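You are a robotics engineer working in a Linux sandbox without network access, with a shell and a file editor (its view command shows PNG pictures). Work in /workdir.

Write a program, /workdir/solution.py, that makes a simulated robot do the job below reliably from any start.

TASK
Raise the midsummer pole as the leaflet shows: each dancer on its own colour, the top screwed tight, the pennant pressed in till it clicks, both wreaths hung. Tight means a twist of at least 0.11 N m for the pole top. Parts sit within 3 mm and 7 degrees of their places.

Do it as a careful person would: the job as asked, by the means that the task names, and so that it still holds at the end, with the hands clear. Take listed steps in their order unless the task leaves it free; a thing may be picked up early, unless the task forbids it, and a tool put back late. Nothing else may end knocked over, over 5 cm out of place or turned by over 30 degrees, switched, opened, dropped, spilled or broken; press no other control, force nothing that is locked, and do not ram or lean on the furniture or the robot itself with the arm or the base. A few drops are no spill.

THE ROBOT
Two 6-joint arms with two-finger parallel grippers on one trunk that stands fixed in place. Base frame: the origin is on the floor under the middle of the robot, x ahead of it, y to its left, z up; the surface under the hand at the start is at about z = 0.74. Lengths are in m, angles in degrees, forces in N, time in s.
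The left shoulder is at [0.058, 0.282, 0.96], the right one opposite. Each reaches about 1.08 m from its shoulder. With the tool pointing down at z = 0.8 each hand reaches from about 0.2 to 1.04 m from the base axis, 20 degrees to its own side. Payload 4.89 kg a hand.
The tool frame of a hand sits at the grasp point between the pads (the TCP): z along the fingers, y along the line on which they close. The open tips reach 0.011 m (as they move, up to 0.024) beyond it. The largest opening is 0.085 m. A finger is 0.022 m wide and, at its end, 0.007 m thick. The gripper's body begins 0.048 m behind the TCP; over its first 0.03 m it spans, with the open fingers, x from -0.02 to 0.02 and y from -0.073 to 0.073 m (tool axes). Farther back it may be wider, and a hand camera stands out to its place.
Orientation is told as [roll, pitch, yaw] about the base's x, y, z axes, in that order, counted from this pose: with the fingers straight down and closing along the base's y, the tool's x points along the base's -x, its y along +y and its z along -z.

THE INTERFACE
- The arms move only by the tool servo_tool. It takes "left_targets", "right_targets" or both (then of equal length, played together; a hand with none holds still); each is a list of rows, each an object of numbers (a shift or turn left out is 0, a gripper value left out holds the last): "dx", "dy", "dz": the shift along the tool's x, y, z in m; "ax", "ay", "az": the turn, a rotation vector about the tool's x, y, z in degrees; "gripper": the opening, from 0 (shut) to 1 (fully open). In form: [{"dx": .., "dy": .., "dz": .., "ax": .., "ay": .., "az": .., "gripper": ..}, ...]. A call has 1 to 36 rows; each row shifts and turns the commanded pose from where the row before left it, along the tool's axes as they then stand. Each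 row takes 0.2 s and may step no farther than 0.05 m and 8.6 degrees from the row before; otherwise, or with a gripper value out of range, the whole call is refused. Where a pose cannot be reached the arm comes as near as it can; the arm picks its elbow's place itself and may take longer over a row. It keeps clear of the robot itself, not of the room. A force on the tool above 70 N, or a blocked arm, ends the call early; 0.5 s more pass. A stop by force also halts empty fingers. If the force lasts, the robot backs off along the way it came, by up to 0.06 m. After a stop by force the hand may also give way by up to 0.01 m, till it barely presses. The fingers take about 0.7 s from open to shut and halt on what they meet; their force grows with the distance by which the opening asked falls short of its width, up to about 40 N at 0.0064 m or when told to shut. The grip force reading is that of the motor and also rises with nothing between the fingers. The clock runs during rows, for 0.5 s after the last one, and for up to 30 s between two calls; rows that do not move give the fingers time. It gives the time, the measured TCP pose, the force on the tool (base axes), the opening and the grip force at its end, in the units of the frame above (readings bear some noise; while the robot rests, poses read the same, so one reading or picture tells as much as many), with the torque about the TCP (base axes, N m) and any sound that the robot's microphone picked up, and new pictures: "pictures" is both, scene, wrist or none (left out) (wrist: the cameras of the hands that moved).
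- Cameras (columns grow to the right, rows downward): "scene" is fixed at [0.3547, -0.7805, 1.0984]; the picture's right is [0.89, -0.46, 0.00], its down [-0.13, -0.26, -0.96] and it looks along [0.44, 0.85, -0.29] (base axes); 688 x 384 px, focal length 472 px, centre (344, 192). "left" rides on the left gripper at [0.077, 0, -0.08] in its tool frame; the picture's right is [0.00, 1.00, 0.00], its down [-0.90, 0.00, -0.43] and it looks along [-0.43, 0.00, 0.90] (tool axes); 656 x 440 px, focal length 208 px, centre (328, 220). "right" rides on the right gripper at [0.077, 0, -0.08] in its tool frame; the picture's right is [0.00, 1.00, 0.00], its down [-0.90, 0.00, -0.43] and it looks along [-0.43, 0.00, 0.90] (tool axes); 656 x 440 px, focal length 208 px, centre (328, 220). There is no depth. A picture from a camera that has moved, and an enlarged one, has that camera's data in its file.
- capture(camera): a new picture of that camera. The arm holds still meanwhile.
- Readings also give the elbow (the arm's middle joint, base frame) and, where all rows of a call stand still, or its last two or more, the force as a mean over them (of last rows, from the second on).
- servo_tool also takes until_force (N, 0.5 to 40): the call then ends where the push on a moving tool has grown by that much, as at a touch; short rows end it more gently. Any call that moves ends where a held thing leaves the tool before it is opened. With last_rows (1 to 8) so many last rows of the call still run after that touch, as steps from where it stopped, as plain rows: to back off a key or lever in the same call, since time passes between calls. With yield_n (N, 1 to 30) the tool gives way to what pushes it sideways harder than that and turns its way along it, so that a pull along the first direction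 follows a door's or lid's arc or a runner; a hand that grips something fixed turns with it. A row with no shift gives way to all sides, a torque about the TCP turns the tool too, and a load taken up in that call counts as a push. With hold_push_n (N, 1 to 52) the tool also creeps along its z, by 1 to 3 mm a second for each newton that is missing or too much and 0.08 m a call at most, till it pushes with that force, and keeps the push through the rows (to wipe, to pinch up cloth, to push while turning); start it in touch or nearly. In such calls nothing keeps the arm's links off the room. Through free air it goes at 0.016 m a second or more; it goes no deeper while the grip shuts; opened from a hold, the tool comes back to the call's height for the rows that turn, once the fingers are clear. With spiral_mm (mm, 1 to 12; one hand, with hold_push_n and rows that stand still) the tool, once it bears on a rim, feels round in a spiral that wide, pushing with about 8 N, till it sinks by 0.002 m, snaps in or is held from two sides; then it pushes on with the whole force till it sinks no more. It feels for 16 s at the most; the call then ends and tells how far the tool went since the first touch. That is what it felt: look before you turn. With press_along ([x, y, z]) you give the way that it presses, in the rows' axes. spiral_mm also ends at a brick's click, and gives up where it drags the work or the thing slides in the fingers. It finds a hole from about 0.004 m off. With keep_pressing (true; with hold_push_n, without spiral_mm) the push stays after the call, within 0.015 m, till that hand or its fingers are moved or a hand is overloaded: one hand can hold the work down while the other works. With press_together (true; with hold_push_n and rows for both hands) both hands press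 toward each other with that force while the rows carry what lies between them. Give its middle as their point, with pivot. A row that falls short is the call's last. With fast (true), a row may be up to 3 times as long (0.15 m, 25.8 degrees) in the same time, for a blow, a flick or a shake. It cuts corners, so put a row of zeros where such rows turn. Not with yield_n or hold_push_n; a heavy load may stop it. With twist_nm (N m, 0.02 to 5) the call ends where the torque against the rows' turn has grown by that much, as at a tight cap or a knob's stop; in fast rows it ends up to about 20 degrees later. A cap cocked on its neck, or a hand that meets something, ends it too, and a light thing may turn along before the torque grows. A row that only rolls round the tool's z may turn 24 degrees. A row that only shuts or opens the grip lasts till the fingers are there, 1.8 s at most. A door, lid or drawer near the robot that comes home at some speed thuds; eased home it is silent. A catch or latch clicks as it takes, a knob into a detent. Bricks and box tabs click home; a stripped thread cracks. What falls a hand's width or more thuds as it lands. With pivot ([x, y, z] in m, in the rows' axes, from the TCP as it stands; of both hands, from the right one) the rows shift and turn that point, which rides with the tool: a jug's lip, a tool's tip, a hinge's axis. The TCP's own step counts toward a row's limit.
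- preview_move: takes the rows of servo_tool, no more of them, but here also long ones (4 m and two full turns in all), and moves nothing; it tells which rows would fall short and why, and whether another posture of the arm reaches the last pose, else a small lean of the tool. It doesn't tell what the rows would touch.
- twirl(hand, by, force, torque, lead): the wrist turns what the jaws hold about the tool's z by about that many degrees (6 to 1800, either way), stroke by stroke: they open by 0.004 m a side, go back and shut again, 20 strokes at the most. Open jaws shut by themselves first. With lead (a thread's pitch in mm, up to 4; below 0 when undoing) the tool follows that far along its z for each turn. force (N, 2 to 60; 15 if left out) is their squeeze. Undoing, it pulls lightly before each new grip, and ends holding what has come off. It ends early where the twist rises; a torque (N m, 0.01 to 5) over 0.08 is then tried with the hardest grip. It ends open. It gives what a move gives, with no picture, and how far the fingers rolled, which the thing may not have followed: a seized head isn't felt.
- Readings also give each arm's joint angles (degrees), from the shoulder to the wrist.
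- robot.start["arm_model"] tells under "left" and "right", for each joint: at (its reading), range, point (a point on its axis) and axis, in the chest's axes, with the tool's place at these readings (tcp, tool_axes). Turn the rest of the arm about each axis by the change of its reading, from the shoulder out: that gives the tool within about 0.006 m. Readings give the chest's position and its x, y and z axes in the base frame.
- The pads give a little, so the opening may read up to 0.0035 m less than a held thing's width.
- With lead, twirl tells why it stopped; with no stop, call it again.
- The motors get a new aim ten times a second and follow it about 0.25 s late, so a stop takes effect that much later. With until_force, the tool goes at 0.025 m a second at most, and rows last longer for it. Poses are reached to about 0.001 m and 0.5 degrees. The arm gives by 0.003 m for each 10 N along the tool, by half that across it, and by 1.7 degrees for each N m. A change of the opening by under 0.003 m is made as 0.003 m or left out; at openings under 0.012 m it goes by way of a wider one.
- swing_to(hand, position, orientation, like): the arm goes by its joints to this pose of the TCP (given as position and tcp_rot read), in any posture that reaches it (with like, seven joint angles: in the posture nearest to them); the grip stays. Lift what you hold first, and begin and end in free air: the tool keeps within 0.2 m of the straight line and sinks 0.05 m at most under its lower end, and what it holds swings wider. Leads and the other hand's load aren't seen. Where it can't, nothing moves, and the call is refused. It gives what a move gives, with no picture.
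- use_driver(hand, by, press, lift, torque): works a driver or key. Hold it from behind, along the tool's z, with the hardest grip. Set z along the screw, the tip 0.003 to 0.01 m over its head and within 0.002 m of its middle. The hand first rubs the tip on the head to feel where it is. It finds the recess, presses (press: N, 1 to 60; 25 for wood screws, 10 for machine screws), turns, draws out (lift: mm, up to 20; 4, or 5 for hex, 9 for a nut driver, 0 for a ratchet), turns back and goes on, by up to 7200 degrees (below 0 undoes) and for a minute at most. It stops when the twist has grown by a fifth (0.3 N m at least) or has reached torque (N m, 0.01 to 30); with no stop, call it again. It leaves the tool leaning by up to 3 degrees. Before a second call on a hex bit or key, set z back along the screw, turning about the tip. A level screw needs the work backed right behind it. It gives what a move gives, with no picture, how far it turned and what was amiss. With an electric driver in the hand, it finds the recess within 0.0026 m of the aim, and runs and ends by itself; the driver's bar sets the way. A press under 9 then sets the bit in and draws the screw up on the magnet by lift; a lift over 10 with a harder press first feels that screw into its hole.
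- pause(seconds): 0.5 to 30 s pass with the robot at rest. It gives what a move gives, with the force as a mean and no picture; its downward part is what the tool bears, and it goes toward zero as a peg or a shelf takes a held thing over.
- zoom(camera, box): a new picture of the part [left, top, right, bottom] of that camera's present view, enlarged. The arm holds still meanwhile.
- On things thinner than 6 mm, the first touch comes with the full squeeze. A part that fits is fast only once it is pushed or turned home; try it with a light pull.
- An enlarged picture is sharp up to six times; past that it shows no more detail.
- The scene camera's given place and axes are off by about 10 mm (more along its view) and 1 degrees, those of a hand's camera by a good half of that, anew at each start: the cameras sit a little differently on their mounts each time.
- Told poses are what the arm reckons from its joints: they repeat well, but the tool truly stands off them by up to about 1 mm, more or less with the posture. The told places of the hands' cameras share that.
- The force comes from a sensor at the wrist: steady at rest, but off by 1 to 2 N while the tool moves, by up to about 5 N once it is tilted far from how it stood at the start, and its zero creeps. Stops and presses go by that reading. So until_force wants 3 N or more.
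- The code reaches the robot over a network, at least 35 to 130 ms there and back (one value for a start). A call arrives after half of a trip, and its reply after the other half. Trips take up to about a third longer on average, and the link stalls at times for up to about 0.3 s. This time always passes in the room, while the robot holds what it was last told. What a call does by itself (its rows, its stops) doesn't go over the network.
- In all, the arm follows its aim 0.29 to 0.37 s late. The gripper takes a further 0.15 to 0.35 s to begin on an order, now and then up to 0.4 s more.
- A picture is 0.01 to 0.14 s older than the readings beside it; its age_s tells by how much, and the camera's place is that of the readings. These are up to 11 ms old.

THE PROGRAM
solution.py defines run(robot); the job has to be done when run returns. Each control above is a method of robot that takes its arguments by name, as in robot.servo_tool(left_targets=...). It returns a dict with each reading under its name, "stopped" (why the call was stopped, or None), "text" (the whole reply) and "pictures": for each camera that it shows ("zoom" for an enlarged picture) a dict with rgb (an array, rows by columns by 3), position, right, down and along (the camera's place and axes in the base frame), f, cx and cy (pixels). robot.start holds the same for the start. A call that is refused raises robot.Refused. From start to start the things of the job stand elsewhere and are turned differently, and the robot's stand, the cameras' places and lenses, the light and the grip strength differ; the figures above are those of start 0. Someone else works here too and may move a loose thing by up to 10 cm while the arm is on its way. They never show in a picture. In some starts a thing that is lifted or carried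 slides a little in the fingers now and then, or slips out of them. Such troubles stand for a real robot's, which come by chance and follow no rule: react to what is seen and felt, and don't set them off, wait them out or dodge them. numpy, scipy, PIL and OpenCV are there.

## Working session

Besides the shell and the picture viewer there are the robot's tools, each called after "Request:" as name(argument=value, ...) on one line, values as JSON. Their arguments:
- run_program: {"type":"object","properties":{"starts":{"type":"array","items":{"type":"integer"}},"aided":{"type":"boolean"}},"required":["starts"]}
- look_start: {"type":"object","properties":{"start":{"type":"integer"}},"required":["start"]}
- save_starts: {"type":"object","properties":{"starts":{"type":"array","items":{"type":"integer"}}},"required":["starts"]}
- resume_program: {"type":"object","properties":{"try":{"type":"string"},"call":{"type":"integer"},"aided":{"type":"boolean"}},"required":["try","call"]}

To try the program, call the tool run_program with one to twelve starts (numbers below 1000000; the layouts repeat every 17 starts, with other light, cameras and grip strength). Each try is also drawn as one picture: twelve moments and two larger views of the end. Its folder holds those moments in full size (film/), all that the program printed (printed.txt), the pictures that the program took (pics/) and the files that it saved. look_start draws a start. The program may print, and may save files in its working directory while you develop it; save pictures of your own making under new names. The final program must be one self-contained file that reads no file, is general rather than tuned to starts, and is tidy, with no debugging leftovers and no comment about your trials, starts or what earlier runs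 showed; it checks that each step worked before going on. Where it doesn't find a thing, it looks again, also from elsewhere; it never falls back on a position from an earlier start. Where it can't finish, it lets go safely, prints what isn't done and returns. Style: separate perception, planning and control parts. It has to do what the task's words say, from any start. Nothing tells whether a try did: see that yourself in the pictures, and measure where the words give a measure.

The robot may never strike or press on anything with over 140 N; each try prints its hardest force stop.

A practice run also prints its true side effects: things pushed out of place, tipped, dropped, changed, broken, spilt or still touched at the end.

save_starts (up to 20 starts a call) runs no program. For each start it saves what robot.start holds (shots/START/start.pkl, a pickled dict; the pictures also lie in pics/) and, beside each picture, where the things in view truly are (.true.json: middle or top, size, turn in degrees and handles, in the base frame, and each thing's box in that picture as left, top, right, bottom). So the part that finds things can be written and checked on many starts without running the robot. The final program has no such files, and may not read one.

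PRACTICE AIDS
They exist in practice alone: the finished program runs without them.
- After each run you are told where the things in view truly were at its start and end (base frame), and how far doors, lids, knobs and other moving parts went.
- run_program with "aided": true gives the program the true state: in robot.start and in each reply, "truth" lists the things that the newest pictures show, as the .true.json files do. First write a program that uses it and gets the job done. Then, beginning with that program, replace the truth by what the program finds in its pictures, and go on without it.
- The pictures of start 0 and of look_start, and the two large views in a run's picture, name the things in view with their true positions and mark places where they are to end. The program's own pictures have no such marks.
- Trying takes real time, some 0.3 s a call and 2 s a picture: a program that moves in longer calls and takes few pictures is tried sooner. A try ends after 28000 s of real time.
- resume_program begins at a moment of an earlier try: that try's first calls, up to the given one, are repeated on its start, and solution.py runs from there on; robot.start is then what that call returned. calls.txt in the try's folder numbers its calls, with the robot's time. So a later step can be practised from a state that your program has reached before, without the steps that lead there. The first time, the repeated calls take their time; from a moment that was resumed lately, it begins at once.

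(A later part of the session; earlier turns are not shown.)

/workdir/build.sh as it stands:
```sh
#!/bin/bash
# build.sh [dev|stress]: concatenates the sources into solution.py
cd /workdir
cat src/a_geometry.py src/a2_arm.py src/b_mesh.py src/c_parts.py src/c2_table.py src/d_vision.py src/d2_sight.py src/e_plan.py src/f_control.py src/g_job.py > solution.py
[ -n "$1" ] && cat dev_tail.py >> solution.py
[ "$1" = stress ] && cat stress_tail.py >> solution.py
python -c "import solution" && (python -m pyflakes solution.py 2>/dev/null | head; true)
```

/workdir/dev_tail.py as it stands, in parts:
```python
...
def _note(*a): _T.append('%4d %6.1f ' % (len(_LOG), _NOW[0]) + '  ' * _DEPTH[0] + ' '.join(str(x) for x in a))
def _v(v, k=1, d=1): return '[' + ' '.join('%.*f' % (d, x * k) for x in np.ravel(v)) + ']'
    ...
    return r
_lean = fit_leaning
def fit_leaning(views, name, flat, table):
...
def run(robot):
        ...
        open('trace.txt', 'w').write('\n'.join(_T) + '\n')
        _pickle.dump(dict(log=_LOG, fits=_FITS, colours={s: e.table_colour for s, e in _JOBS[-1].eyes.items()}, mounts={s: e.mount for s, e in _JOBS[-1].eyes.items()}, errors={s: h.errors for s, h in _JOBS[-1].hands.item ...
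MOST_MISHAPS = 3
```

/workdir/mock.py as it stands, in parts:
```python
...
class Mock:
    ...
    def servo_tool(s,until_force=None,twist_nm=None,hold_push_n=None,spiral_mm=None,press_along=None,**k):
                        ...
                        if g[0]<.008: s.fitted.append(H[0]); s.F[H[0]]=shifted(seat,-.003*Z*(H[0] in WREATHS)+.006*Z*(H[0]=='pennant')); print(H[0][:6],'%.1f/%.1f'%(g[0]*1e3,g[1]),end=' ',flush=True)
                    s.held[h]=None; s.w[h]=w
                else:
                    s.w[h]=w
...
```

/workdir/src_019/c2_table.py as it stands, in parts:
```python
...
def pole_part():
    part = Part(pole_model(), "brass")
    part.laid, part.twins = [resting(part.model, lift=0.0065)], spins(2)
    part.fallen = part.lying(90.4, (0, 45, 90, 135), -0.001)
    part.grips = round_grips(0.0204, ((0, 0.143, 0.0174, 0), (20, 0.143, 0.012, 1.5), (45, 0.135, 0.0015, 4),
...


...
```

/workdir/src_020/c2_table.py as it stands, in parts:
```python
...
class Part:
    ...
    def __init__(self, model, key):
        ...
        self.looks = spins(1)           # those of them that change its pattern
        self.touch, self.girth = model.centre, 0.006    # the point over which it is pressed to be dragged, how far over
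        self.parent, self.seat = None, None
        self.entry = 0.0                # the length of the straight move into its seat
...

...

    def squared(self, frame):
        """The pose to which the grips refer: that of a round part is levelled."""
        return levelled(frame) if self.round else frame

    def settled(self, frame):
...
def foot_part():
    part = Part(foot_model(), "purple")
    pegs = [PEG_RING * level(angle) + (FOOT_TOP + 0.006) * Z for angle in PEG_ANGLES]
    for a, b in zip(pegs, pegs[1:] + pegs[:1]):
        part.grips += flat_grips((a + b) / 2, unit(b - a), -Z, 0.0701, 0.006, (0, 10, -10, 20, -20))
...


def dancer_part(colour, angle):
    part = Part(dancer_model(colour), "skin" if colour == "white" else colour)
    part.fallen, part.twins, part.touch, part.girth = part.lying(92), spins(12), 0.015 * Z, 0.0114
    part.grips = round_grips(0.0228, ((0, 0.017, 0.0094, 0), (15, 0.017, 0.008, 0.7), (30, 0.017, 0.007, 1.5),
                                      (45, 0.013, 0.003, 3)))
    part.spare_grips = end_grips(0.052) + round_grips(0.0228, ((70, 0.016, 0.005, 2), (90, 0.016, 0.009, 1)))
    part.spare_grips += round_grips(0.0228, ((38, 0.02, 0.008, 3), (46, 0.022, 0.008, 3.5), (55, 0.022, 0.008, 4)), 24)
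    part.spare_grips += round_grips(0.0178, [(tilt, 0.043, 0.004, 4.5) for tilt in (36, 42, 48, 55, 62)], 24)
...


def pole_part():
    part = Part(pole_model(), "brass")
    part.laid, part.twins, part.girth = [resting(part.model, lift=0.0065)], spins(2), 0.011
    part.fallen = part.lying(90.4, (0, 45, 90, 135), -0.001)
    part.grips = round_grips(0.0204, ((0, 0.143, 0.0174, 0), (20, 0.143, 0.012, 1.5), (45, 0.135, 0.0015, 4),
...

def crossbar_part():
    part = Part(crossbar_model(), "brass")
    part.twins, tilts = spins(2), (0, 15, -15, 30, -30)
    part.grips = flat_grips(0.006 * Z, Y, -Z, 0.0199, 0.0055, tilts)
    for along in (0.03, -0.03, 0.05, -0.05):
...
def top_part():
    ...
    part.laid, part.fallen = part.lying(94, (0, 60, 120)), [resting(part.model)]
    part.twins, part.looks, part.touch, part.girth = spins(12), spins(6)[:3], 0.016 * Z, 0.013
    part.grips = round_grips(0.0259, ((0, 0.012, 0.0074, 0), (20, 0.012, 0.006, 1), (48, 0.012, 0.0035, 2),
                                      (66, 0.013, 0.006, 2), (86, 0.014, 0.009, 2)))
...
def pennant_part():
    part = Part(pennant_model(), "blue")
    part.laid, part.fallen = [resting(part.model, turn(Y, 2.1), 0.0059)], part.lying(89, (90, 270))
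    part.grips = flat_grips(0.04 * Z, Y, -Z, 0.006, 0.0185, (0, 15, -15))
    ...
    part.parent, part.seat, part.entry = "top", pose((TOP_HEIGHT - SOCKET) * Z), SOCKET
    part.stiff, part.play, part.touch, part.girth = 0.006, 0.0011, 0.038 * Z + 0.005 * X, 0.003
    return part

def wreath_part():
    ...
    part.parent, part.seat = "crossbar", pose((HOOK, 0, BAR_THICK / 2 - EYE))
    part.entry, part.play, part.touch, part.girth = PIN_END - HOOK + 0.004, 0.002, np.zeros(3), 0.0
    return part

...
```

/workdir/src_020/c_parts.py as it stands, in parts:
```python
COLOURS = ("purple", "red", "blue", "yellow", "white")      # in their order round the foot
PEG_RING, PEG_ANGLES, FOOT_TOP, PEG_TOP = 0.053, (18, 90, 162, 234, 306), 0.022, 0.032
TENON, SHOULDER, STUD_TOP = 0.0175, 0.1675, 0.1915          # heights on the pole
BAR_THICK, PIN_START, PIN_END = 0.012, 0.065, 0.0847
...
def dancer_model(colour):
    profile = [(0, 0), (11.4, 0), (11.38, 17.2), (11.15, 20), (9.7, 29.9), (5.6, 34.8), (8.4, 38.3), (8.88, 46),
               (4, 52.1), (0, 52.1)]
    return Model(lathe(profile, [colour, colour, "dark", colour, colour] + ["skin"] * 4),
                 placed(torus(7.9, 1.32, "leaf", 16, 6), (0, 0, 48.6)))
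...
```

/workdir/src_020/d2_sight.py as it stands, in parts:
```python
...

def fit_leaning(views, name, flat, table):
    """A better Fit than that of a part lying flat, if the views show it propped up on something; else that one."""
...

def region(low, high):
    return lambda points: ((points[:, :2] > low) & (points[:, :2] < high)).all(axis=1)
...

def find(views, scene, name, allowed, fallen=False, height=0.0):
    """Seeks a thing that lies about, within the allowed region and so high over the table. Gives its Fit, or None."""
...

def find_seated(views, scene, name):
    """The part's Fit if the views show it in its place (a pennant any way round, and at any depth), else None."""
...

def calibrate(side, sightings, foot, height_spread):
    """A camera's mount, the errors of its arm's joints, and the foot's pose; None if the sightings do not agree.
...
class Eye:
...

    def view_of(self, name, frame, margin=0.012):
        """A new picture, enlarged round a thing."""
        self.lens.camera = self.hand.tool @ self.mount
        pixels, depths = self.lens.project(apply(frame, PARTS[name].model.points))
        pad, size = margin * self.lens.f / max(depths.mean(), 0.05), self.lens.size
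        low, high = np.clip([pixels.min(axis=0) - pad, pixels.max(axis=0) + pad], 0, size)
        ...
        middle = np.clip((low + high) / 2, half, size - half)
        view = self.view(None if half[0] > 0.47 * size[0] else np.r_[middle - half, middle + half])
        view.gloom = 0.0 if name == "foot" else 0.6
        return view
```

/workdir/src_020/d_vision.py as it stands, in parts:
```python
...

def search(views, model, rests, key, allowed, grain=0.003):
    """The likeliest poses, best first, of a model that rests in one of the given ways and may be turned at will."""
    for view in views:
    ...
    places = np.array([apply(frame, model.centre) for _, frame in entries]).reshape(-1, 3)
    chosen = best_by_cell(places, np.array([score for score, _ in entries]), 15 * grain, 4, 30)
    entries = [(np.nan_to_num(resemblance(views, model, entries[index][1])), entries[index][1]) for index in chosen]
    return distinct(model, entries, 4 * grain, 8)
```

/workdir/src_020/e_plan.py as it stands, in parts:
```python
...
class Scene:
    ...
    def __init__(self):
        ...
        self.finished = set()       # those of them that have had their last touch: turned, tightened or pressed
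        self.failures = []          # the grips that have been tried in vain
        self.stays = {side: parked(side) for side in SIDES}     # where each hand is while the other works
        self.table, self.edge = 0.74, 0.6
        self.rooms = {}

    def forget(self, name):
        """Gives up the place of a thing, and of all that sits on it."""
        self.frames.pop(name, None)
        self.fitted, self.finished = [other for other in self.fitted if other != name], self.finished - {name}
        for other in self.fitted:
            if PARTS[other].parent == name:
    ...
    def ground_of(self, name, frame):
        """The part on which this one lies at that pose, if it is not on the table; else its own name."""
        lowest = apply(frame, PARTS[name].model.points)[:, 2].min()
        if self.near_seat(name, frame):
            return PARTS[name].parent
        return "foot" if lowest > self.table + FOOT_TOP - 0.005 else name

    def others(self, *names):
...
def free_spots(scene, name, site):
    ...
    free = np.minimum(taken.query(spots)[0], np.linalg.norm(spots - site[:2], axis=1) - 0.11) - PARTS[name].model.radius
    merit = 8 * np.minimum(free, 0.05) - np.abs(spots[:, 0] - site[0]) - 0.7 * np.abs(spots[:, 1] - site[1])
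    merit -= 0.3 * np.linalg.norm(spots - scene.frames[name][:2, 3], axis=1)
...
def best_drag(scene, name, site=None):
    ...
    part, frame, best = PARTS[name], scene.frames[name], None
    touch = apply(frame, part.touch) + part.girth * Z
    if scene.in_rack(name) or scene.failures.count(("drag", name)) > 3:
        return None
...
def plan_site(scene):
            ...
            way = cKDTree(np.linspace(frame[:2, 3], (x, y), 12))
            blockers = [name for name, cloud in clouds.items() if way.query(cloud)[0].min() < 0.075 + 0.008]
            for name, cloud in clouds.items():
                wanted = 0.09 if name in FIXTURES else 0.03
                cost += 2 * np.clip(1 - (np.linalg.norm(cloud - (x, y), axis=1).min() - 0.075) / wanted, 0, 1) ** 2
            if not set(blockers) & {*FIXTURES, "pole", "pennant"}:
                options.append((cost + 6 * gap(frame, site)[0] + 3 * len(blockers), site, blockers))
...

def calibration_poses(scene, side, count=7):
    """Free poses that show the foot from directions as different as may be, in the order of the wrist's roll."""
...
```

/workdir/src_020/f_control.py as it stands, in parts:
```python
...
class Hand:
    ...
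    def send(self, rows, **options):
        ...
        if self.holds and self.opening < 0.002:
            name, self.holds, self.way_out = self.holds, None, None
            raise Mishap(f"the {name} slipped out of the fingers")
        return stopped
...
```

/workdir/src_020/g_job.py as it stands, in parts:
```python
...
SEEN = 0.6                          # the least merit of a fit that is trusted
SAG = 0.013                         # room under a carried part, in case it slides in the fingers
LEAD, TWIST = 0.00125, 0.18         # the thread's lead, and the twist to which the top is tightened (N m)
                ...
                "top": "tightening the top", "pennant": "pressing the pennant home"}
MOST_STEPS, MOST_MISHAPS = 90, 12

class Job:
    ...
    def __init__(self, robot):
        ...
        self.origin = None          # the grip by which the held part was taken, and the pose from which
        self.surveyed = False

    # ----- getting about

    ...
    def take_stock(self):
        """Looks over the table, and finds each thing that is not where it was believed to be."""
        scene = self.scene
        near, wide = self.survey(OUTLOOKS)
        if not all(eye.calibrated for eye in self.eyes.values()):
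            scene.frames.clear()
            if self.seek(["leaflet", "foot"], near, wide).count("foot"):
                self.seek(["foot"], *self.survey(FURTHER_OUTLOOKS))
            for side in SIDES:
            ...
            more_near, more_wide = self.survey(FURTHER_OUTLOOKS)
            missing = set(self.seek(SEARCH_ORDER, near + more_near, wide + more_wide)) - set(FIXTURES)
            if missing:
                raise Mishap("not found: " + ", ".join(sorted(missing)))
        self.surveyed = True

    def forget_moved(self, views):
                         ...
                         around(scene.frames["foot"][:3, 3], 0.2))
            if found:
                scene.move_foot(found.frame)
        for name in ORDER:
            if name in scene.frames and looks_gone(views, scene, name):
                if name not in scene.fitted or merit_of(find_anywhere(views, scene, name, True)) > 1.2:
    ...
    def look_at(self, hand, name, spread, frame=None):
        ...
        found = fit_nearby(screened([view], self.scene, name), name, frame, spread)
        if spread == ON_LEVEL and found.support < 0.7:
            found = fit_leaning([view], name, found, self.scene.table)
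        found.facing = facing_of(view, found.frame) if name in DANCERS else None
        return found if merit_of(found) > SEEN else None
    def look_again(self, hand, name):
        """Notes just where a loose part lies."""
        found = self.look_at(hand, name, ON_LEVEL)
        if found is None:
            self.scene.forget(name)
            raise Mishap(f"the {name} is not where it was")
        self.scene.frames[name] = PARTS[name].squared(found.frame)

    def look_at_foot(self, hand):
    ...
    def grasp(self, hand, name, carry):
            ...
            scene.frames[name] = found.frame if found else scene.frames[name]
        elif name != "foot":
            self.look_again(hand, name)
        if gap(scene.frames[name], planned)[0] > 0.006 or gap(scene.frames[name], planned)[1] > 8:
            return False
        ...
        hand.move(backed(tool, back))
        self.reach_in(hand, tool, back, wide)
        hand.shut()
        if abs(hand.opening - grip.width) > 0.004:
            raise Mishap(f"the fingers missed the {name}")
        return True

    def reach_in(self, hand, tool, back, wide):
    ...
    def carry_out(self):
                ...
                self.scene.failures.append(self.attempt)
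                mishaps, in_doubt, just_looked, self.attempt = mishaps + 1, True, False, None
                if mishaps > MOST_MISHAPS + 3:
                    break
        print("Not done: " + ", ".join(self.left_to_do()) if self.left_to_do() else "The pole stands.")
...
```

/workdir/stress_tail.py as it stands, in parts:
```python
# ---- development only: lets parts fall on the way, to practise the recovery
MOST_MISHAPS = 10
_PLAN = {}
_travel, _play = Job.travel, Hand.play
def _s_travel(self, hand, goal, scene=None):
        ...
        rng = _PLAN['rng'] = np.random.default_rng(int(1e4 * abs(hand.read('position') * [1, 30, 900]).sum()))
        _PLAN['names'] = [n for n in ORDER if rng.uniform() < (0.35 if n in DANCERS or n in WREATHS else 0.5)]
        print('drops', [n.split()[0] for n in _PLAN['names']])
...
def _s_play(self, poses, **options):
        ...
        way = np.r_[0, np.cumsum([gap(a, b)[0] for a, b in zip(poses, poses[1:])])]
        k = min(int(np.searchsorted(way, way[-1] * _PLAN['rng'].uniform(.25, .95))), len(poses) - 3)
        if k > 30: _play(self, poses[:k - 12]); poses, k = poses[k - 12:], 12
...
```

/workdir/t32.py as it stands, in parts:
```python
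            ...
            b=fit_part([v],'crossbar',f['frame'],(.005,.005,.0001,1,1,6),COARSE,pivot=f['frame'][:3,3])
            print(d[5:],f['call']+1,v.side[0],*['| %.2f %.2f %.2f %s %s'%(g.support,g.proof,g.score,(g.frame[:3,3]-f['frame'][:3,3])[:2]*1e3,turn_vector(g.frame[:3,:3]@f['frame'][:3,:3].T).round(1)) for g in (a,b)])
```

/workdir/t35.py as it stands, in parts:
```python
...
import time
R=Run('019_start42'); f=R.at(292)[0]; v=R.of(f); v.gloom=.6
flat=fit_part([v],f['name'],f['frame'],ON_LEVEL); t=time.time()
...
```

```bash
cd /workdir; cat ed.py; cat > tmp/e1.py <<'E'
import sys; sys.path.insert(0,'/workdir')
from ed import sub
# ---- parts
sub('c','''    profile = [(0, 0), (11.4, 0), (11.38, 17.2), (11.15, 20), (9.7, 29.9), (5.6, 34.8), (8.4, 38.3), (8.88, 46),
               (4, 52.1), (0, 52.1)]
    return Model(lathe(profile, [colour, colour, "dark", colour, colour] + ["skin"] * 4),''',
'''    profile = [(0, 0), (5, 0), (11.4, 0), (11.38, 17.2), (11.15, 20), (9.7, 29.9), (5.6, 34.8), (8.4, 38.3), (8.88, 46),
               (4, 52.1), (0, 52.1)]
    return Model(lathe(profile, ["hidden", colour, colour, "dark", colour, colour] + ["skin"] * 4),''')
sub('c2','''        self.touch, self.girth = model.centre, 0.006    # the point over which it is pressed to be dragged, how far over
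''','''        self.flip = np.eye(4)           # a turn that leaves it the same but upside down, if there is one
        self.touch = model.centre       # the point over which it is pressed to be dragged
''')
sub('c2','''    def squared(self, frame):
        """The pose to which the grips refer: that of a round part is levelled."""
        return levelled(frame) if self.round else frame
''','''    def tumbled(self):
        """Poses on the ground with every side up, about 25 degrees apart."""
        return [rest for slope in np.linspace(0, 180, 9) for rest in
                self.lying(slope, np.arange(0, 360 / len(self.twins), 30.1 / (np.sin(np.radians(slope)) + 0.001)))]

    def squared(self, frame):
        """The pose to which the grips refer: right side up, and for a round part levelled."""
        return levelled(frame) if self.round else max((frame, frame @ self.flip), key=lambda same: same[2, 2])
''')
sub('c2','''    part = Part(foot_model(), "purple")
''','''    part = Part(foot_model(), "purple")
    part.model.cloud -= part.model.grain * Z        # finger tips may come as near to its top as to the table's
''')
sub('c2','''    part.fallen, part.twins, part.touch, part.girth = part.lying(92), spins(12), 0.015 * Z, 0.0114
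''','''    part.fallen, part.twins, part.touch = part.lying(92), spins(12), 0.015 * Z
''')
sub('c2','''    part.spare_grips = end_grips(0.052) + round_grips(0.0228, ((70, 0.016, 0.005, 2), (90, 0.016, 0.009, 1)))
''','''    part.spare_grips = end_grips(0.052) + round_grips(0.0228, ((70, 0.016, 0.005, 2), (90, 0.016, 0.009, 1),
                                                               (112, 0.014, 0.005, 2.5), (135, 0.012, 0.002, 3.5)))
''')
sub('c2','''    part.laid, part.twins, part.girth = [resting(part.model, lift=0.0065)], spins(2), 0.011
''','''    part.laid, part.twins = [resting(part.model, lift=0.0065)], spins(2)
''')
sub('c2','''    part.twins, tilts = spins(2), (0, 15, -15, 30, -30)
''','''    part.twins, part.flip, tilts = spins(2), pose(BAR_THICK * Z, turn(X, 180)), (0, 15, -15, 30, -30)
''')
sub('c2','''    part.twins, part.looks, part.touch, part.girth = spins(12), spins(6)[:3], 0.016 * Z, 0.013
''','''    part.twins, part.looks, part.touch = spins(12), spins(6)[:3], 0.016 * Z
''')
sub('c2','''part.lying(89, (90, 270))''','''part.lying(89, (87.4, 272.6))''')
sub('c2','''    part.stiff, part.play, part.touch, part.girth = 0.006, 0.0011, 0.038 * Z + 0.005 * X, 0.003
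''','''    part.stiff, part.play, part.touch = 0.006, 0.0011, 0.038 * Z + 0.005 * X
''')
sub('c2','''    part.entry, part.play, part.touch, part.girth = PIN_END - HOOK + 0.004, 0.002, np.zeros(3), 0.0
''','''    part.entry, part.play, part.touch = PIN_END - HOOK + 0.004, 0.002, np.zeros(3)
''')
# ---- vision
sub('d','''def search(views, model, rests, key, allowed, grain=0.003):
    """The likeliest poses, best first, of a model that rests in one of the given ways and may be turned at will."""''',
'''def search(views, model, rests, key, allowed, grain=0.003, each=4):
    """The likeliest poses, best first, of a model that rests in one of the given ways and may be turned at will.

    So many poses are weighed, at the most, at each spot of the table."""''')
sub('d','''15 * grain, 4, 30)''','''15 * grain, each, 26 + each)''')
sub('d','''    return distinct(model, entries, 4 * grain, 8)''','''    return distinct(model, entries, 4 * grain, 12)''')
s=open('/workdir/src/d2_sight.py').read()
a=s.index('def fit_leaning'); b=s.index('def region')
s=s[:a]+s[b:]
a=s.index('def find(views'); b=s.index('def find_seated')
s=s[:a]+'''def lowest(name, frame):
    return apply(frame, PARTS[name].model.points)[:, 2].min()


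def sunk(scene, name, frame):
    """Whether a part at that pose would lie partly within the table or the foot."""
    if name not in ORDER or "foot" not in scene.frames:
        return False
    points = apply(inverse(scene.frames["foot"]) @ frame, PARTS[name].model.cloud)
    ground = np.where(np.hypot(*points[:, :2].T) < FOOT_RADIUS - 0.004, FOOT_TOP, 0)
    return (points[:, 2] < ground - 0.005).mean() > 0.05


def find(views, scene, name, allowed, fallen=False):
    """Seeks a thing that stands or lies on the table, within the allowed region. Gives its Fit, or None."""
    part, large = PARTS[name], name in FIXTURES
    rests = [shifted(rest, scene.table * Z) for rest in part.laid + part.fallen * fallen]
    entries = search(views, part.model, rests, part.key, allowed, 0.007 if large else 0.003)
    if large and name != "rack":
        return Fit(entries[0][1], 1.0, entries[0][0]) if entries and entries[0][0] > 0.35 else None
    fits = [fit_part(views, name, frame, ON_LEVEL, COARSE[1:4]) for score, frame in entries[:5] if score > 0.25]
    best = max((found for found in fits if not sunk(scene, name, found.frame)), key=merit_of, default=None)
    if merit_of(best) < 0.7:
        return None
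    if name == "pole" and best.frame[2, 2] > 0.9 and "rack" in scene.frames:
        place = np.r_[apply(best.frame, part.model.centre)[:2], rests[0][2, 3]]
        best = fit_part(views, name, pose(place, scene.frames["rack"][:3, :3]), KEYED, COARSE[1:4])
    best.frame = part.squared(best.frame)
    return best


def find_tumbled(views, scene, name, allowed):
    """Seeks a part that may be propped up in any way, on the table or on the foot. Gives its Fit, or None."""
    part, entries, on_foot = PARTS[name], [], around(scene.frames["foot"][:3, 3], FOOT_RADIUS + 0.015)
    for height, where in ((0, allowed), (FOOT_TOP, lambda points: allowed(points) & on_foot(points))):
        rests = [shifted(rest, (scene.table + height) * Z) for rest in part.tumbled()]
        entries += search(views, part.model, rests, part.key, where, each=30)
    entries = [entry for entry in distinct(part.model, entries, 0.006, 14) if entry[0] > 0.25]
    rough = sorted((fit(views, part.model, frame, ANYHOW, COARSE[:3]) for _, frame in entries), key=merit_of)
    fits = [fit_part(views, name, found.frame, ANYHOW) for found in rough[-4:]]
    best = max((found for found in fits if not sunk(scene, name, found.frame)), key=merit_of, default=None)
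    if merit_of(best) < 0.8:
        return None
    best.frame = part.squared(best.frame)
    return best


def find_anyhow(views, scene, name, allowed):
    """Seeks a part however it has come to lie; it is taken to lie flat unless it plainly doesn't."""
    flat = find(views, scene, name, allowed, fallen=True)
    if flat and flat.score > 0.85 and flat.support > 0.75:
        return flat
    tumbled = find_tumbled(views, scene, name, allowed)
    return tumbled if merit_of(tumbled) > merit_of(flat) + 0.1 else flat


def find_anywhere(views, scene, name, fallen):
    """Seeks a thing all over the table, but for the places where it has been looked for in vain."""
    def allowed(points):
        vain = [around(place, 0.03)(points) for other, place in scene.mirages if other == name]
        return region((0.6, -0.55), (1.3, 0.85) if name in FIXTURES else (1.1, 0.7))(points) & ~np.any(vain, axis=0)

    found = find(screened(views, scene), scene, name, allowed, fallen)
    if fallen and name in ORDER and "foot" in scene.frames and merit_of(found) < 1.1:
        return max((found, find_tumbled(views, scene, name, allowed)), key=merit_of)
    return found


'''+s[b:]
open('/workdir/src/d2_sight.py','w').write(s)
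sub('c','''PEG_RING, PEG_ANGLES, FOOT_TOP, PEG_TOP = 0.053, (18, 90, 162, 234, 306), 0.022, 0.032
''','''FOOT_RADIUS, FOOT_TOP = 0.075, 0.022
PEG_RING, PEG_ANGLES, PEG_TOP = 0.053, (18, 90, 162, 234, 306), 0.032
''')
sub('d2','''def lowest(name, frame):
    return apply(frame, PARTS[name].model.points)[:, 2].min()


''','')
# ---- planning
sub('e','''        self.failures = []          # the grips that have been tried in vain
''','''        self.failures = []          # the grips that have been tried in vain
        self.vague = set()          # the loose parts that want a close look from several sides
        self.mirages = []           # (name, place) where such a look has shown nothing
''')
sub('e','''        self.frames.pop(name, None)
        self.fitted,''','''        self.frames.pop(name, None)
        self.vague = self.vague - {name}
        self.fitted,''')
sub('e','''        """The part on which this one lies at that pose, if it is not on the table; else its own name."""
        lowest = apply(frame, PARTS[name].model.points)[:, 2].min()
        if self.near_seat(name, frame):
            return PARTS[name].parent
        return "foot" if lowest > self.table + FOOT_TOP - 0.005 else name
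''','''        """The part on which this one stands at that pose, if that is about its place; else its own name."""
        return PARTS[name].parent if self.near_seat(name, frame) else name
''')
sub('e','''    merit = 8 * np.minimum(free, 0.05)''','''    if "rack" in scene.frames:          # the table ends a little to the right of it
        free = np.minimum(free, spots[:, 1] - scene.frames["rack"][1, 3] + 0.13 - PARTS[name].model.radius)
    merit = 8 * np.minimum(free, 0.05)''')
sub('e','''    touch = apply(frame, part.touch) + part.girth * Z
''','''    touch, cloud = apply(frame, part.touch), apply(frame, part.model.cloud)
    touch[2] = cloud[np.hypot(*(cloud - touch)[:, :2].T) < 0.011, 2].max(initial=touch[2])
''')
sub('e','''def calibration_poses(''','''def close_viewpoints(scene, point):
    """A hand, and up to three free poses from which it sees the point from near by and from different sides."""
    options = []
    for side in SIDES:
        room, ahead, chosen = scene.room(side), heading(point - shoulder(side)), []
        for yaw, lean in ((-65, 28), (0, 0), (65, 28)):
            tools = (viewpoint(point, ahead + yaw * share, lean + more, 0, distance)
                     for distance in (0.2, 0.25, 0.31, 0.38) for share, more in ((1, 0), (0.8, 12), (0.5, 22), (0.3, 35)))
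            chosen += itertools.islice((tool for tool in tools if room.cost(shifted(tool, -0.02 * Z), OPEN) < 1.5), 1)
        spread = max((angle_between(a[:3, 2], b[:3, 2]) for a, b in itertools.combinations(chosen, 2)), default=0)
        options.append((sum(0.2 / norm(tool[:3, 3] - point) for tool in chosen) + spread / 30, side, chosen))
    return max(options, key=lambda option: option[0] + 2 * SIDES[option[1]] * point[1])[1:]


def calibration_poses(''')
sub('e','''way.query(cloud)[0].min() < 0.075 + 0.008]''','''way.query(cloud)[0].min() < FOOT_RADIUS + 0.008]''')
sub('e','''                cost += 2 * np.clip(1 - (np.linalg.norm(cloud - (x, y), axis=1).min() - 0.075) / wanted, 0, 1) ** 2
''','''                cost += 2 * np.clip(1 - (np.hypot(*(cloud - (x, y)).T).min() - FOOT_RADIUS) / wanted, 0, 1) ** 2
''')
# ---- job
sub('g','''            missing = set(self.seek(SEARCH_ORDER, near + more_near, wide + more_wide)) - set(FIXTURES)
            if missing:
                raise Mishap("not found: " + ", ".join(sorted(missing)))
        self.surveyed = True
''','''            for name in self.seek(SEARCH_ORDER, near + more_near, wide + more_wide):
                if name == "foot" or name in ORDER and not self.inspect(name, scene.frames["foot"][:3, 3], 0.11):
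                    raise Mishap(f"the {name} is nowhere to be seen")
        self.surveyed = True

    def inspect(self, name, place, distance):
        """Looks from near by, and from several sides, for a part within that distance of a place.

        Notes just how it lies, and tells whether it was found."""
        scene, views = self.scene, []
        side, tools = close_viewpoints(scene, place)
        for tool in tools:
            self.travel(self.hands[side], tool)
            views.append(self.eyes[side].view_round([place], distance))
        scene.forget(name)
        found = find_anyhow(screened(views, scene), scene, name, around(place, distance))
        if merit_of(found) > 1.1:
            scene.frames[name] = self.inspected[name] = found.frame
        return name in scene.frames

    def make_sure(self, name):
        """Inspects a part whose pose is in doubt."""
        model = PARTS[name].model
        place = apply(self.scene.frames[name], model.centre)
        if not self.inspect(name, place, model.radius + 0.035):
            self.scene.mirages.append((name, place))
            raise Mishap(f"the {name} is not where it seemed to be")
''')
sub('g','''        self.surveyed = False
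''','''        self.surveyed = False
        self.inspected = {}         # the pose at which each part was last inspected
''')
sub('g','''                if found:
                    scene.frames[name] = found.frame
            if name == "foot"''','''                if found:
                    scene.frames[name] = found.frame
                    scene.vague = scene.vague | {name} if self.surveyed and name in ORDER else scene.vague
            if name == "foot"''')
sub('g','''        if spread == ON_LEVEL and found.support < 0.7:
            found = fit_leaning([view], name, found, self.scene.table)
''','')
sub('g','''        """Notes just where a loose part lies."""
        found = self.look_at(hand, name, ON_LEVEL)
        if found is None:
            self.scene.forget(name)
            raise Mishap(f"the {name} is not where it was")
        self.scene.frames[name] = PARTS[name].squared(found.frame)
''','''        """Notes just where a loose part lies; tells False if that has to be gone into further."""
        scene, found = self.scene, self.look_at(hand, name, ON_LEVEL)
        if found is None:
            scene.forget(name)
            raise Mishap(f"the {name} is not where it was")
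        scene.frames[name] = PARTS[name].squared(found.frame)
        if found.support < PLAIN and not scene.in_rack(name) and not scene.near_seat(name, found.frame):
            if name not in self.inspected or gap(self.inspected[name], found.frame)[0] > 0.006:
                scene.vague = scene.vague | {name}
        return name not in scene.vague
''')
sub('g','''SAG = 0.013 ''','''PLAIN = 0.65                        # the share of a part's outline that a close look finds, if it lies as believed
SAG = 0.013 ''')
sub('g','''        elif name != "foot":
            self.look_again(hand, name)
''','''        elif name != "foot" and not self.look_again(hand, name):
            return False
''')
sub('g','''        self.reach_in(hand, tool, back, wide)
        hand.shut()
        if abs(hand.opening - grip.width) > 0.004:
            raise Mishap(f"the fingers missed the {name}")''','''        self.reach_in(hand, tool, back, wide)
        if name == "pennant" and planned[2, 2] < 0.5:
            hand.feel(-0.006 * Z, 3, 0.001)     # so thin a mast is only caught with the tips right on the ground
        hand.shut()
        if abs(hand.opening - grip.width) > 0.004:
            raise Mishap(f"the fingers missed the {name}")''')
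sub('g','''        self.look_again(hand, name)
        if gap(scene.frames[name], planned)[0] < 0.008:''','''        if self.look_again(hand, name) and gap(scene.frames[name], planned)[0] < 0.008:''')
sub('g','''        scene = self.scene
        if self.bring_foot():
            return
''','''        scene = self.scene
        if scene.vague:
            return self.make_sure(min(scene.vague))
        if self.bring_foot():
            return
''')
sub('d2','''    def view_of(self, name, frame, margin=0.012):
        """A new picture, enlarged round a thing."""
        self.lens.camera = self.hand.tool @ self.mount
        pixels, depths = self.lens.project(apply(frame, PARTS[name].model.points))
''','''    def view_round(self, points, margin):
        """A new picture, enlarged round the points."""
        self.lens.camera = self.hand.tool @ self.mount
        pixels, depths = self.lens.project(points)
''')
sub('d2','''        view = self.view(None if half[0] > 0.47 * size[0] else np.r_[middle - half, middle + half])
        view.gloom''','''        return self.view(None if half[0] > 0.47 * size[0] else np.r_[middle - half, middle + half])

    def view_of(self, name, frame, margin=0.012):
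        """A new picture, enlarged round a thing."""
        view = self.view_round(apply(frame, PARTS[name].model.points), margin)
        view.gloom''')
s=open('/workdir/dev_tail.py').read()
a=s.index('_lean = fit_leaning'); b=s.index('def calibrate(side, s')
s=s[:a]+'''_tumb = find_tumbled
def find_tumbled(views, scene, name, allowed):
    _QUIET[0] += 1; t0 = _time.process_time()
    try: r = _tumb(views, scene, name, allowed)
    finally: _QUIET[0] -= 1
    _note('~ tumbled', name, len(views), r and 'sup %.2f sc %.2f at %s zz %.2f' % (r.support, r.score, _v(apply(r.frame, PARTS[name].model.centre), 1e3), r.frame[2, 2]), 'cpu %.0f' % (_time.process_time() - t0))
    return r
_SEEKS = []; _anyhow, _anywhere = find_anyhow, find_anywhere
def _truth_near(name):
    kind = name.split()[-1]; seen = {}
    for e in _LOG[-12:]:
        if e[0] in ('zoom', 'capture'): seen.update({(t['name'], tuple(t['centre'])): t for t in e[2].get('truth', []) if t['name'].endswith(kind)})
    return list(seen.values())
def _seeknote(kind, views, scene, name, r, **more):
    _SEEKS.append(dict(kind=kind, calls=[v.call for v in views], name=name, frames=dict(scene.frames), fitted=list(scene.fitted), table=scene.table, out=r and r.frame, truth=_truth_near(name), **more))
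    if r and _SEEKS[-1]['truth']:
        c = apply(r.frame, PARTS[name].model.centre); t = min(_SEEKS[-1]['truth'], key=lambda t: norm(c - t['centre']))
        _note('=', kind, name, 'off', _v(c - t['centre'], 1e3), 'tilt %.0f true %.0f' % (angle_between(r.frame[:3, 2], Z), t['tilt']))
def find_anyhow(views, scene, name, allowed):
    r = _anyhow(views, scene, name, allowed); _seeknote('close', views, scene, name, r, box=[c.cell_contents for c in allowed.__closure__]); return r
def find_anywhere(views, scene, name, fallen):
    r = _anywhere(views, scene, name, fallen)
    if fallen and name in ORDER: _seeknote('far', views, scene, name, r)
    return r
_view = Eye.view
def _eyeview(self, box=None):
    v = _view(self, box); v.call = len(_LOG) - 1; return v
Eye.view = _eyeview
'''+s[b:]
s=s.replace("dict(log=_LOG, fits=_FITS,","dict(log=_LOG, fits=_FITS, seeks=_SEEKS,")
open('/workdir/dev_tail.py','w').write(s)
E
python tmp/e1.py && ./build.sh dev && cat > t37.py <<'E'
from vf import *
import time
R=Run('020_start7'); sc=Scene(); sc.frames=dict(R.frames); sc.table=sc.frames['foot'][2,3]
for n in ['yellow dancer','white dancer','red dancer']: sc.frames.pop(n)
views=[R.view(c) for c in (155,159,164,167)]
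t=time.process_time(); r=find_anywhere(views,sc,'yellow dancer',True); print(r.support,r.score,apply(r.frame,PARTS['yellow dancer'].model.centre)*1e3,angle_between(r.frame[:3,2],Z),time.process_time()-t)
t=time.process_time(); r=find_tumbled(views,sc,'yellow dancer',region((.6,-.55),(1.1,.7))); print(r.support,r.score,apply(r.frame,PARTS['yellow dancer'].model.centre)*1e3,angle_between(r.frame[:3,2],Z),time.process_time()-t)
print({n:len(p.tumbled()) for n,p in PARTS.items() if p.parent})
E
export OMP_NUM_THREADS=1 OPENBLAS_NUM_THREADS=1; python t37.py
```

```text
def sub(f,a,b):
    f=f if '.' in f else 'src/'+[n for n in __import__('os').listdir('src') if n.startswith(f+'_')][0]
    s=open(f).read(); assert s.count(a)==1,(f,a,s.count(a)); open(f,'w').write(s.replace(a,b))
0.8083623693379791 0.965560203491295 [654.77  -1.17 762.6 ] 135.65534472961193 22.059293938
0.8083623693379791 0.965560203491295 [654.77  -1.17 762.6 ] 135.65534472961193 15.311662060999996
{'purple dancer': 9, 'red dancer': 9, 'blue dancer': 9, 'yellow dancer': 9, 'white dancer': 9, 'pole': 36, 'crossbar': 36, 'top': 9, 'pennant': 66, 'left wreath': 36, 'right wreath': 36}
```

```bash
cd /workdir; cat > t38.py <<'E'
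from vf import *
import time
def sh(c):
    if c is None: return None
    if isinstance(c,Drag): return 'drag %.1f %s %s'%(c.cost,c.side,c.shift*1e3)
    return 'carry %.1f %s w%.0f tilt%.0f goalzz %.2f'%(c.cost,c.side,c.grip.width*1e3,angle_between(c.grip.tool[:3,2],-Z),c.goal[2,2])
def plan(sc,n):
    t=time.process_time(); print(n,'home',sh(carry_home(sc,n,limit=7)),'| aside',sh(carry_aside(sc,n)),'| twice',sh(carry_aside(sc,n,twice=True)),'|',sh(best_drag(sc,n)),'%.0f s'%(time.process_time()-t))
    side,tools=close_viewpoints(sc,apply(sc.frames[n],PARTS[n].model.centre)); print('  views',side,[(round(norm((t@CAMERA)[:3,3]-sc.frames[n][:3,3]),2),round(angle_between(t[:3,2],-Z))) for t in tools])
def rep(r,n): return r and ('%.2f %.2f'%(r.support,r.score),apply(r.frame,PARTS[n].model.centre)*1e3,round(angle_between(r.frame[:3,2],Z)),round(heading(r.frame[:3,2])))
R=Run('020_start7'); sc=Scene(); sc.frames=dict(R.frames); sc.table=sc.frames['foot'][2,3]; n='yellow dancer'; sc.frames.pop(n)
sc.fitted=[d for d in DANCERS if d!=n]
sc.frames[n]=find_tumbled(screened([R.view(c) for c in (155,159,164,167)],sc),sc,n,around(np.array([.66,0]),.06)).frame; plan(sc,n)
R=Run('020_start3'); sc=Scene(); sc.frames=dict(R.frames); sc.table=sc.frames['foot'][2,3]; n='purple dancer'; sc.frames.pop('red dancer')
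f=R.at(231)[0]; sc.frames[n]=f['out']; sc.frames['foot']=R.at(367)[0]['frame']; sc.frames['foot'][:2,3]=(.7713,-.0503); sc.fitted=['white dancer']; sc.frames['white dancer']=sc.seats('white dancer')[0][0]; plan(sc,n)
n='yellow dancer'; sc.frames.pop(n,None); sc.frames.pop('purple dancer')
calls=[i for i,e in enumerate(R.log) if e[0]=='zoom' and 166<i<182]; t=time.process_time()
print(rep(find_anywhere([R.view(c) for c in calls],sc,n,True),n),time.process_time()-t,[ (t['centre'],t['tilt']) for t in R.log[calls[-2]][2]['truth'] if 'dancer' in t['name']])
t=time.process_time(); print(rep(find_anyhow(screened([R.view(c) for c in (403,)],sc),sc,n,around(np.array([.76,.1]),.06)),n),time.process_time()-t)
R=Run('019_start42'); sc=Scene(); sc.frames={k:v for k,v in R.frames.items() if k in FIXTURES or k=='foot'}; sc.table=sc.frames['foot'][2,3]; n='left wreath'
f=R.at(292)[0]; t=time.process_time(); print(rep(find_anyhow(screened([R.view(292)],sc),sc,n,around(f['out'][:3,3],.06)),n),time.process_time()-t)
E
export OMP_NUM_THREADS=1 OPENBLAS_NUM_THREADS=1; python t38.py; python -c "
from truth import things
T=things(8); T=T if isinstance(T,list) else list(T.values()); print([(t['centre'],t.get('tilt'),t['yaw']) for t in T if 'wreath' in t['name']])"
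```

```text
yellow dancer home None | aside carry 6.8 left w23 tilt90 goalzz -0.03 | twice carry 6.8 left w23 tilt90 goalzz -0.03 | drag 1.6 left [15.63 88.63  0.  ] 11 s
  views right [(0.19, 15), (0.18, 13), (0.18, 15)]
purple dancer home None | aside carry 9.1 left w52 tilt93 goalzz -0.03 | twice carry 9.1 left w52 tilt93 goalzz -0.03 | drag 0.8 left [68.94 57.85  0.  ] 15 s
  views left [(0.19, 15), (0.2, 1), (0.21, 15)]
('0.24 0.87', array([839.66, 204.78, 748.11]), 92, 173) 3.1804031500000036 [([0.66, 0.152, 0.751], 94), ([0.652, -0.08, 0.751], 94), ([0.84, 0.205, 0.757], 77), ([0.813, -0.019, 0.788], 0), ([0.986, 0.143, 0.766], 0)]
('0.99 0.98', array([754.56, 102.37, 748.11]), 92, -130) 0.7780175270000029
('0.95 0.90', array([852.61, 408.39, 751.27]), 93, 63) 7.480264030000001
[([0.852, 0.408, 0.751], 93, 152.0), ([0.734, 0.351, 0.747], 86, 116.0)]
```

```bash
cd /workdir; cat > tmp/e2.py <<'E'
import sys; sys.path.insert(0,'/workdir')
from ed import sub
sub('f','''            name, self.holds, self.way_out = self.holds, None, None
''','''            name, self.way_out = self.holds, None
            self.open(0.014)
''')
sub('g','''                mishaps, in_doubt, just_looked, self.attempt = mishaps + 1, True, False, None
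                if mishaps > MOST_MISHAPS + 3:
''','''                mishaps, in_doubt, just_looked, self.attempt = mishaps + 1 + 2 * just_looked, True, False, None
                if mishaps > MOST_MISHAPS + 8:
''')
sub('g','''MOST_STEPS, MOST_MISHAPS = 90, 12''','''MOST_STEPS, MOST_MISHAPS = 120, 15''')
sub('stress_tail.py','''(0.35 if n in DANCERS or n in WREATHS else 0.5)''','''_ODDS.get(n.split()[-1], 0)''')
sub('stress_tail.py','''MOST_MISHAPS = 10
''','''MOST_MISHAPS = 14
_ODDS = dict(dancer=.2, pole=.25, crossbar=.7, top=.8, pennant=.9, wreath=.7)
_stock = Job.take_stock
def _s_stock(self):
    if _NOW[0] > 2300: raise RuntimeError('out of time')
    try: _stock(self)
    except Mishap as e:
        if 'nowhere' in str(e): raise RuntimeError(str(e))
        raise
Job.take_stock = _s_stock
''')
sub('stress_tail.py','uniform(.25, .95)','uniform(.25, 1.0)')
sub('mock.py','''                    s.held[h]=None; s.w[h]=w
''','''                    if H and H[0] in ORDER and H[0] not in s.fitted and apply(s.F[H[0]],PARTS[H[0]].model.points)[:,2].min()>.755: s.drop(H[0])
                    s.held[h]=None; s.w[h]=w
''')
E
python tmp/e2.py; ./build.sh dev; export OMP_NUM_THREADS=1 OPENBLAS_NUM_THREADS=1; sed -i 's/^MOST_MISHAPS = 3/MOST_MISHAPS = 6/' dev_tail.py; ./build.sh dev; (timeout 560 python mock.py 8 drop:red_dancer move:top drop:pennant > tmp/mock8.txt 2>&1 &) ; timeout 560 python mock.py 3 drop:crossbar drop:left_wreath; sleep 20; cat tmp/mock8.txt
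```

```text
Mishap: the crossbar slipped out of the fingers
white  0.4/0.2 blue d 0.1/0.1 red da 0.1/0.2 yellow 0.3/0.1 purple 0.2/0.1 pole 0.5/5.9 crossb 0.2/0.4 top 0.6/0.2 pennan 1.0/0.5 Mishap: the left wreath slipped out of the fingers
left w 3.8/0.3 right  3.7/0.6 The pole stands.
at ['57', '417']
sim 864 cpu 162 calls 500
facing [0, 0, 0, 0, 0] fitted 11 screwed 1335
white  0.2/0.1 Mishap: the red dancer slipped out of the fingers
purple 0.4/0.2 yellow 0.2/0.1 blue d 0.1/0.1 red da 0.3/0.2 Mishap: the top is not where it was
pole 0.6/6.0 crossb 0.1/0.3 top 0.2/0.4 
```

```bash
cd /workdir; sleep 60; cat tmp/mock8.txt; grep -n "inspect\|make_sure\|tumbled" tmp/mock8/trace.txt tmp/mock3/trace.txt | cut -c1-170; ./build.sh stress; rm -rf src_020; cp -r src src_021
```

```text
white  0.2/0.1 Mishap: the red dancer slipped out of the fingers
purple 0.4/0.2 yellow 0.2/0.1 blue d 0.1/0.1 red da 0.3/0.2 Mishap: the top is not where it was
pole 0.6/6.0 crossb 0.1/0.3 top 0.2/0.4 Mishap: the pennant slipped out of the fingers
Mishap: no hand can bring the pennant to its place
Mishap: no hand can bring the pennant to its place
Mishap: no hand can bring the pennant to its place
Not done: fitting the pennant, fitting the left wreath, fitting the right wreath, pressing the pennant home
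at ['99', '275', '453']
sim 883 cpu 190 calls 501
facing [0, -1, 0, 0, 1] fitted 8 screwed 1332
tmp/mock8/trace.txt:121: 113  215.6 make_sure red dancer
tmp/mock8/trace.txt:122: 113  215.6   inspect red dancer [703.0 179.2 751.8] 0.06344
tmp/mock8/trace.txt:302: 289  488.6 make_sure top
tmp/mock8/trace.txt:303: 289  488.6   inspect top [885.4 -26.9 753.2] 0.06524
tmp/mock8/trace.txt:465: 466  828.7 make_sure pennant
tmp/mock8/trace.txt:466: 466  828.7   inspect pennant [858.4 -214.7 743.3] 0.07605
tmp/mock3/trace.txt:83:  71  143.7 make_sure crossbar
tmp/mock3/trace.txt:84:  71  143.7   inspect crossbar [713.3 -82.1 746.9] 0.1197
tmp/mock3/trace.txt:421: 430  756.4 make_sure left wreath
tmp/mock3/trace.txt:422: 430  756.4   inspect left wreath [684.4 244.7 747.8] 0.071
```

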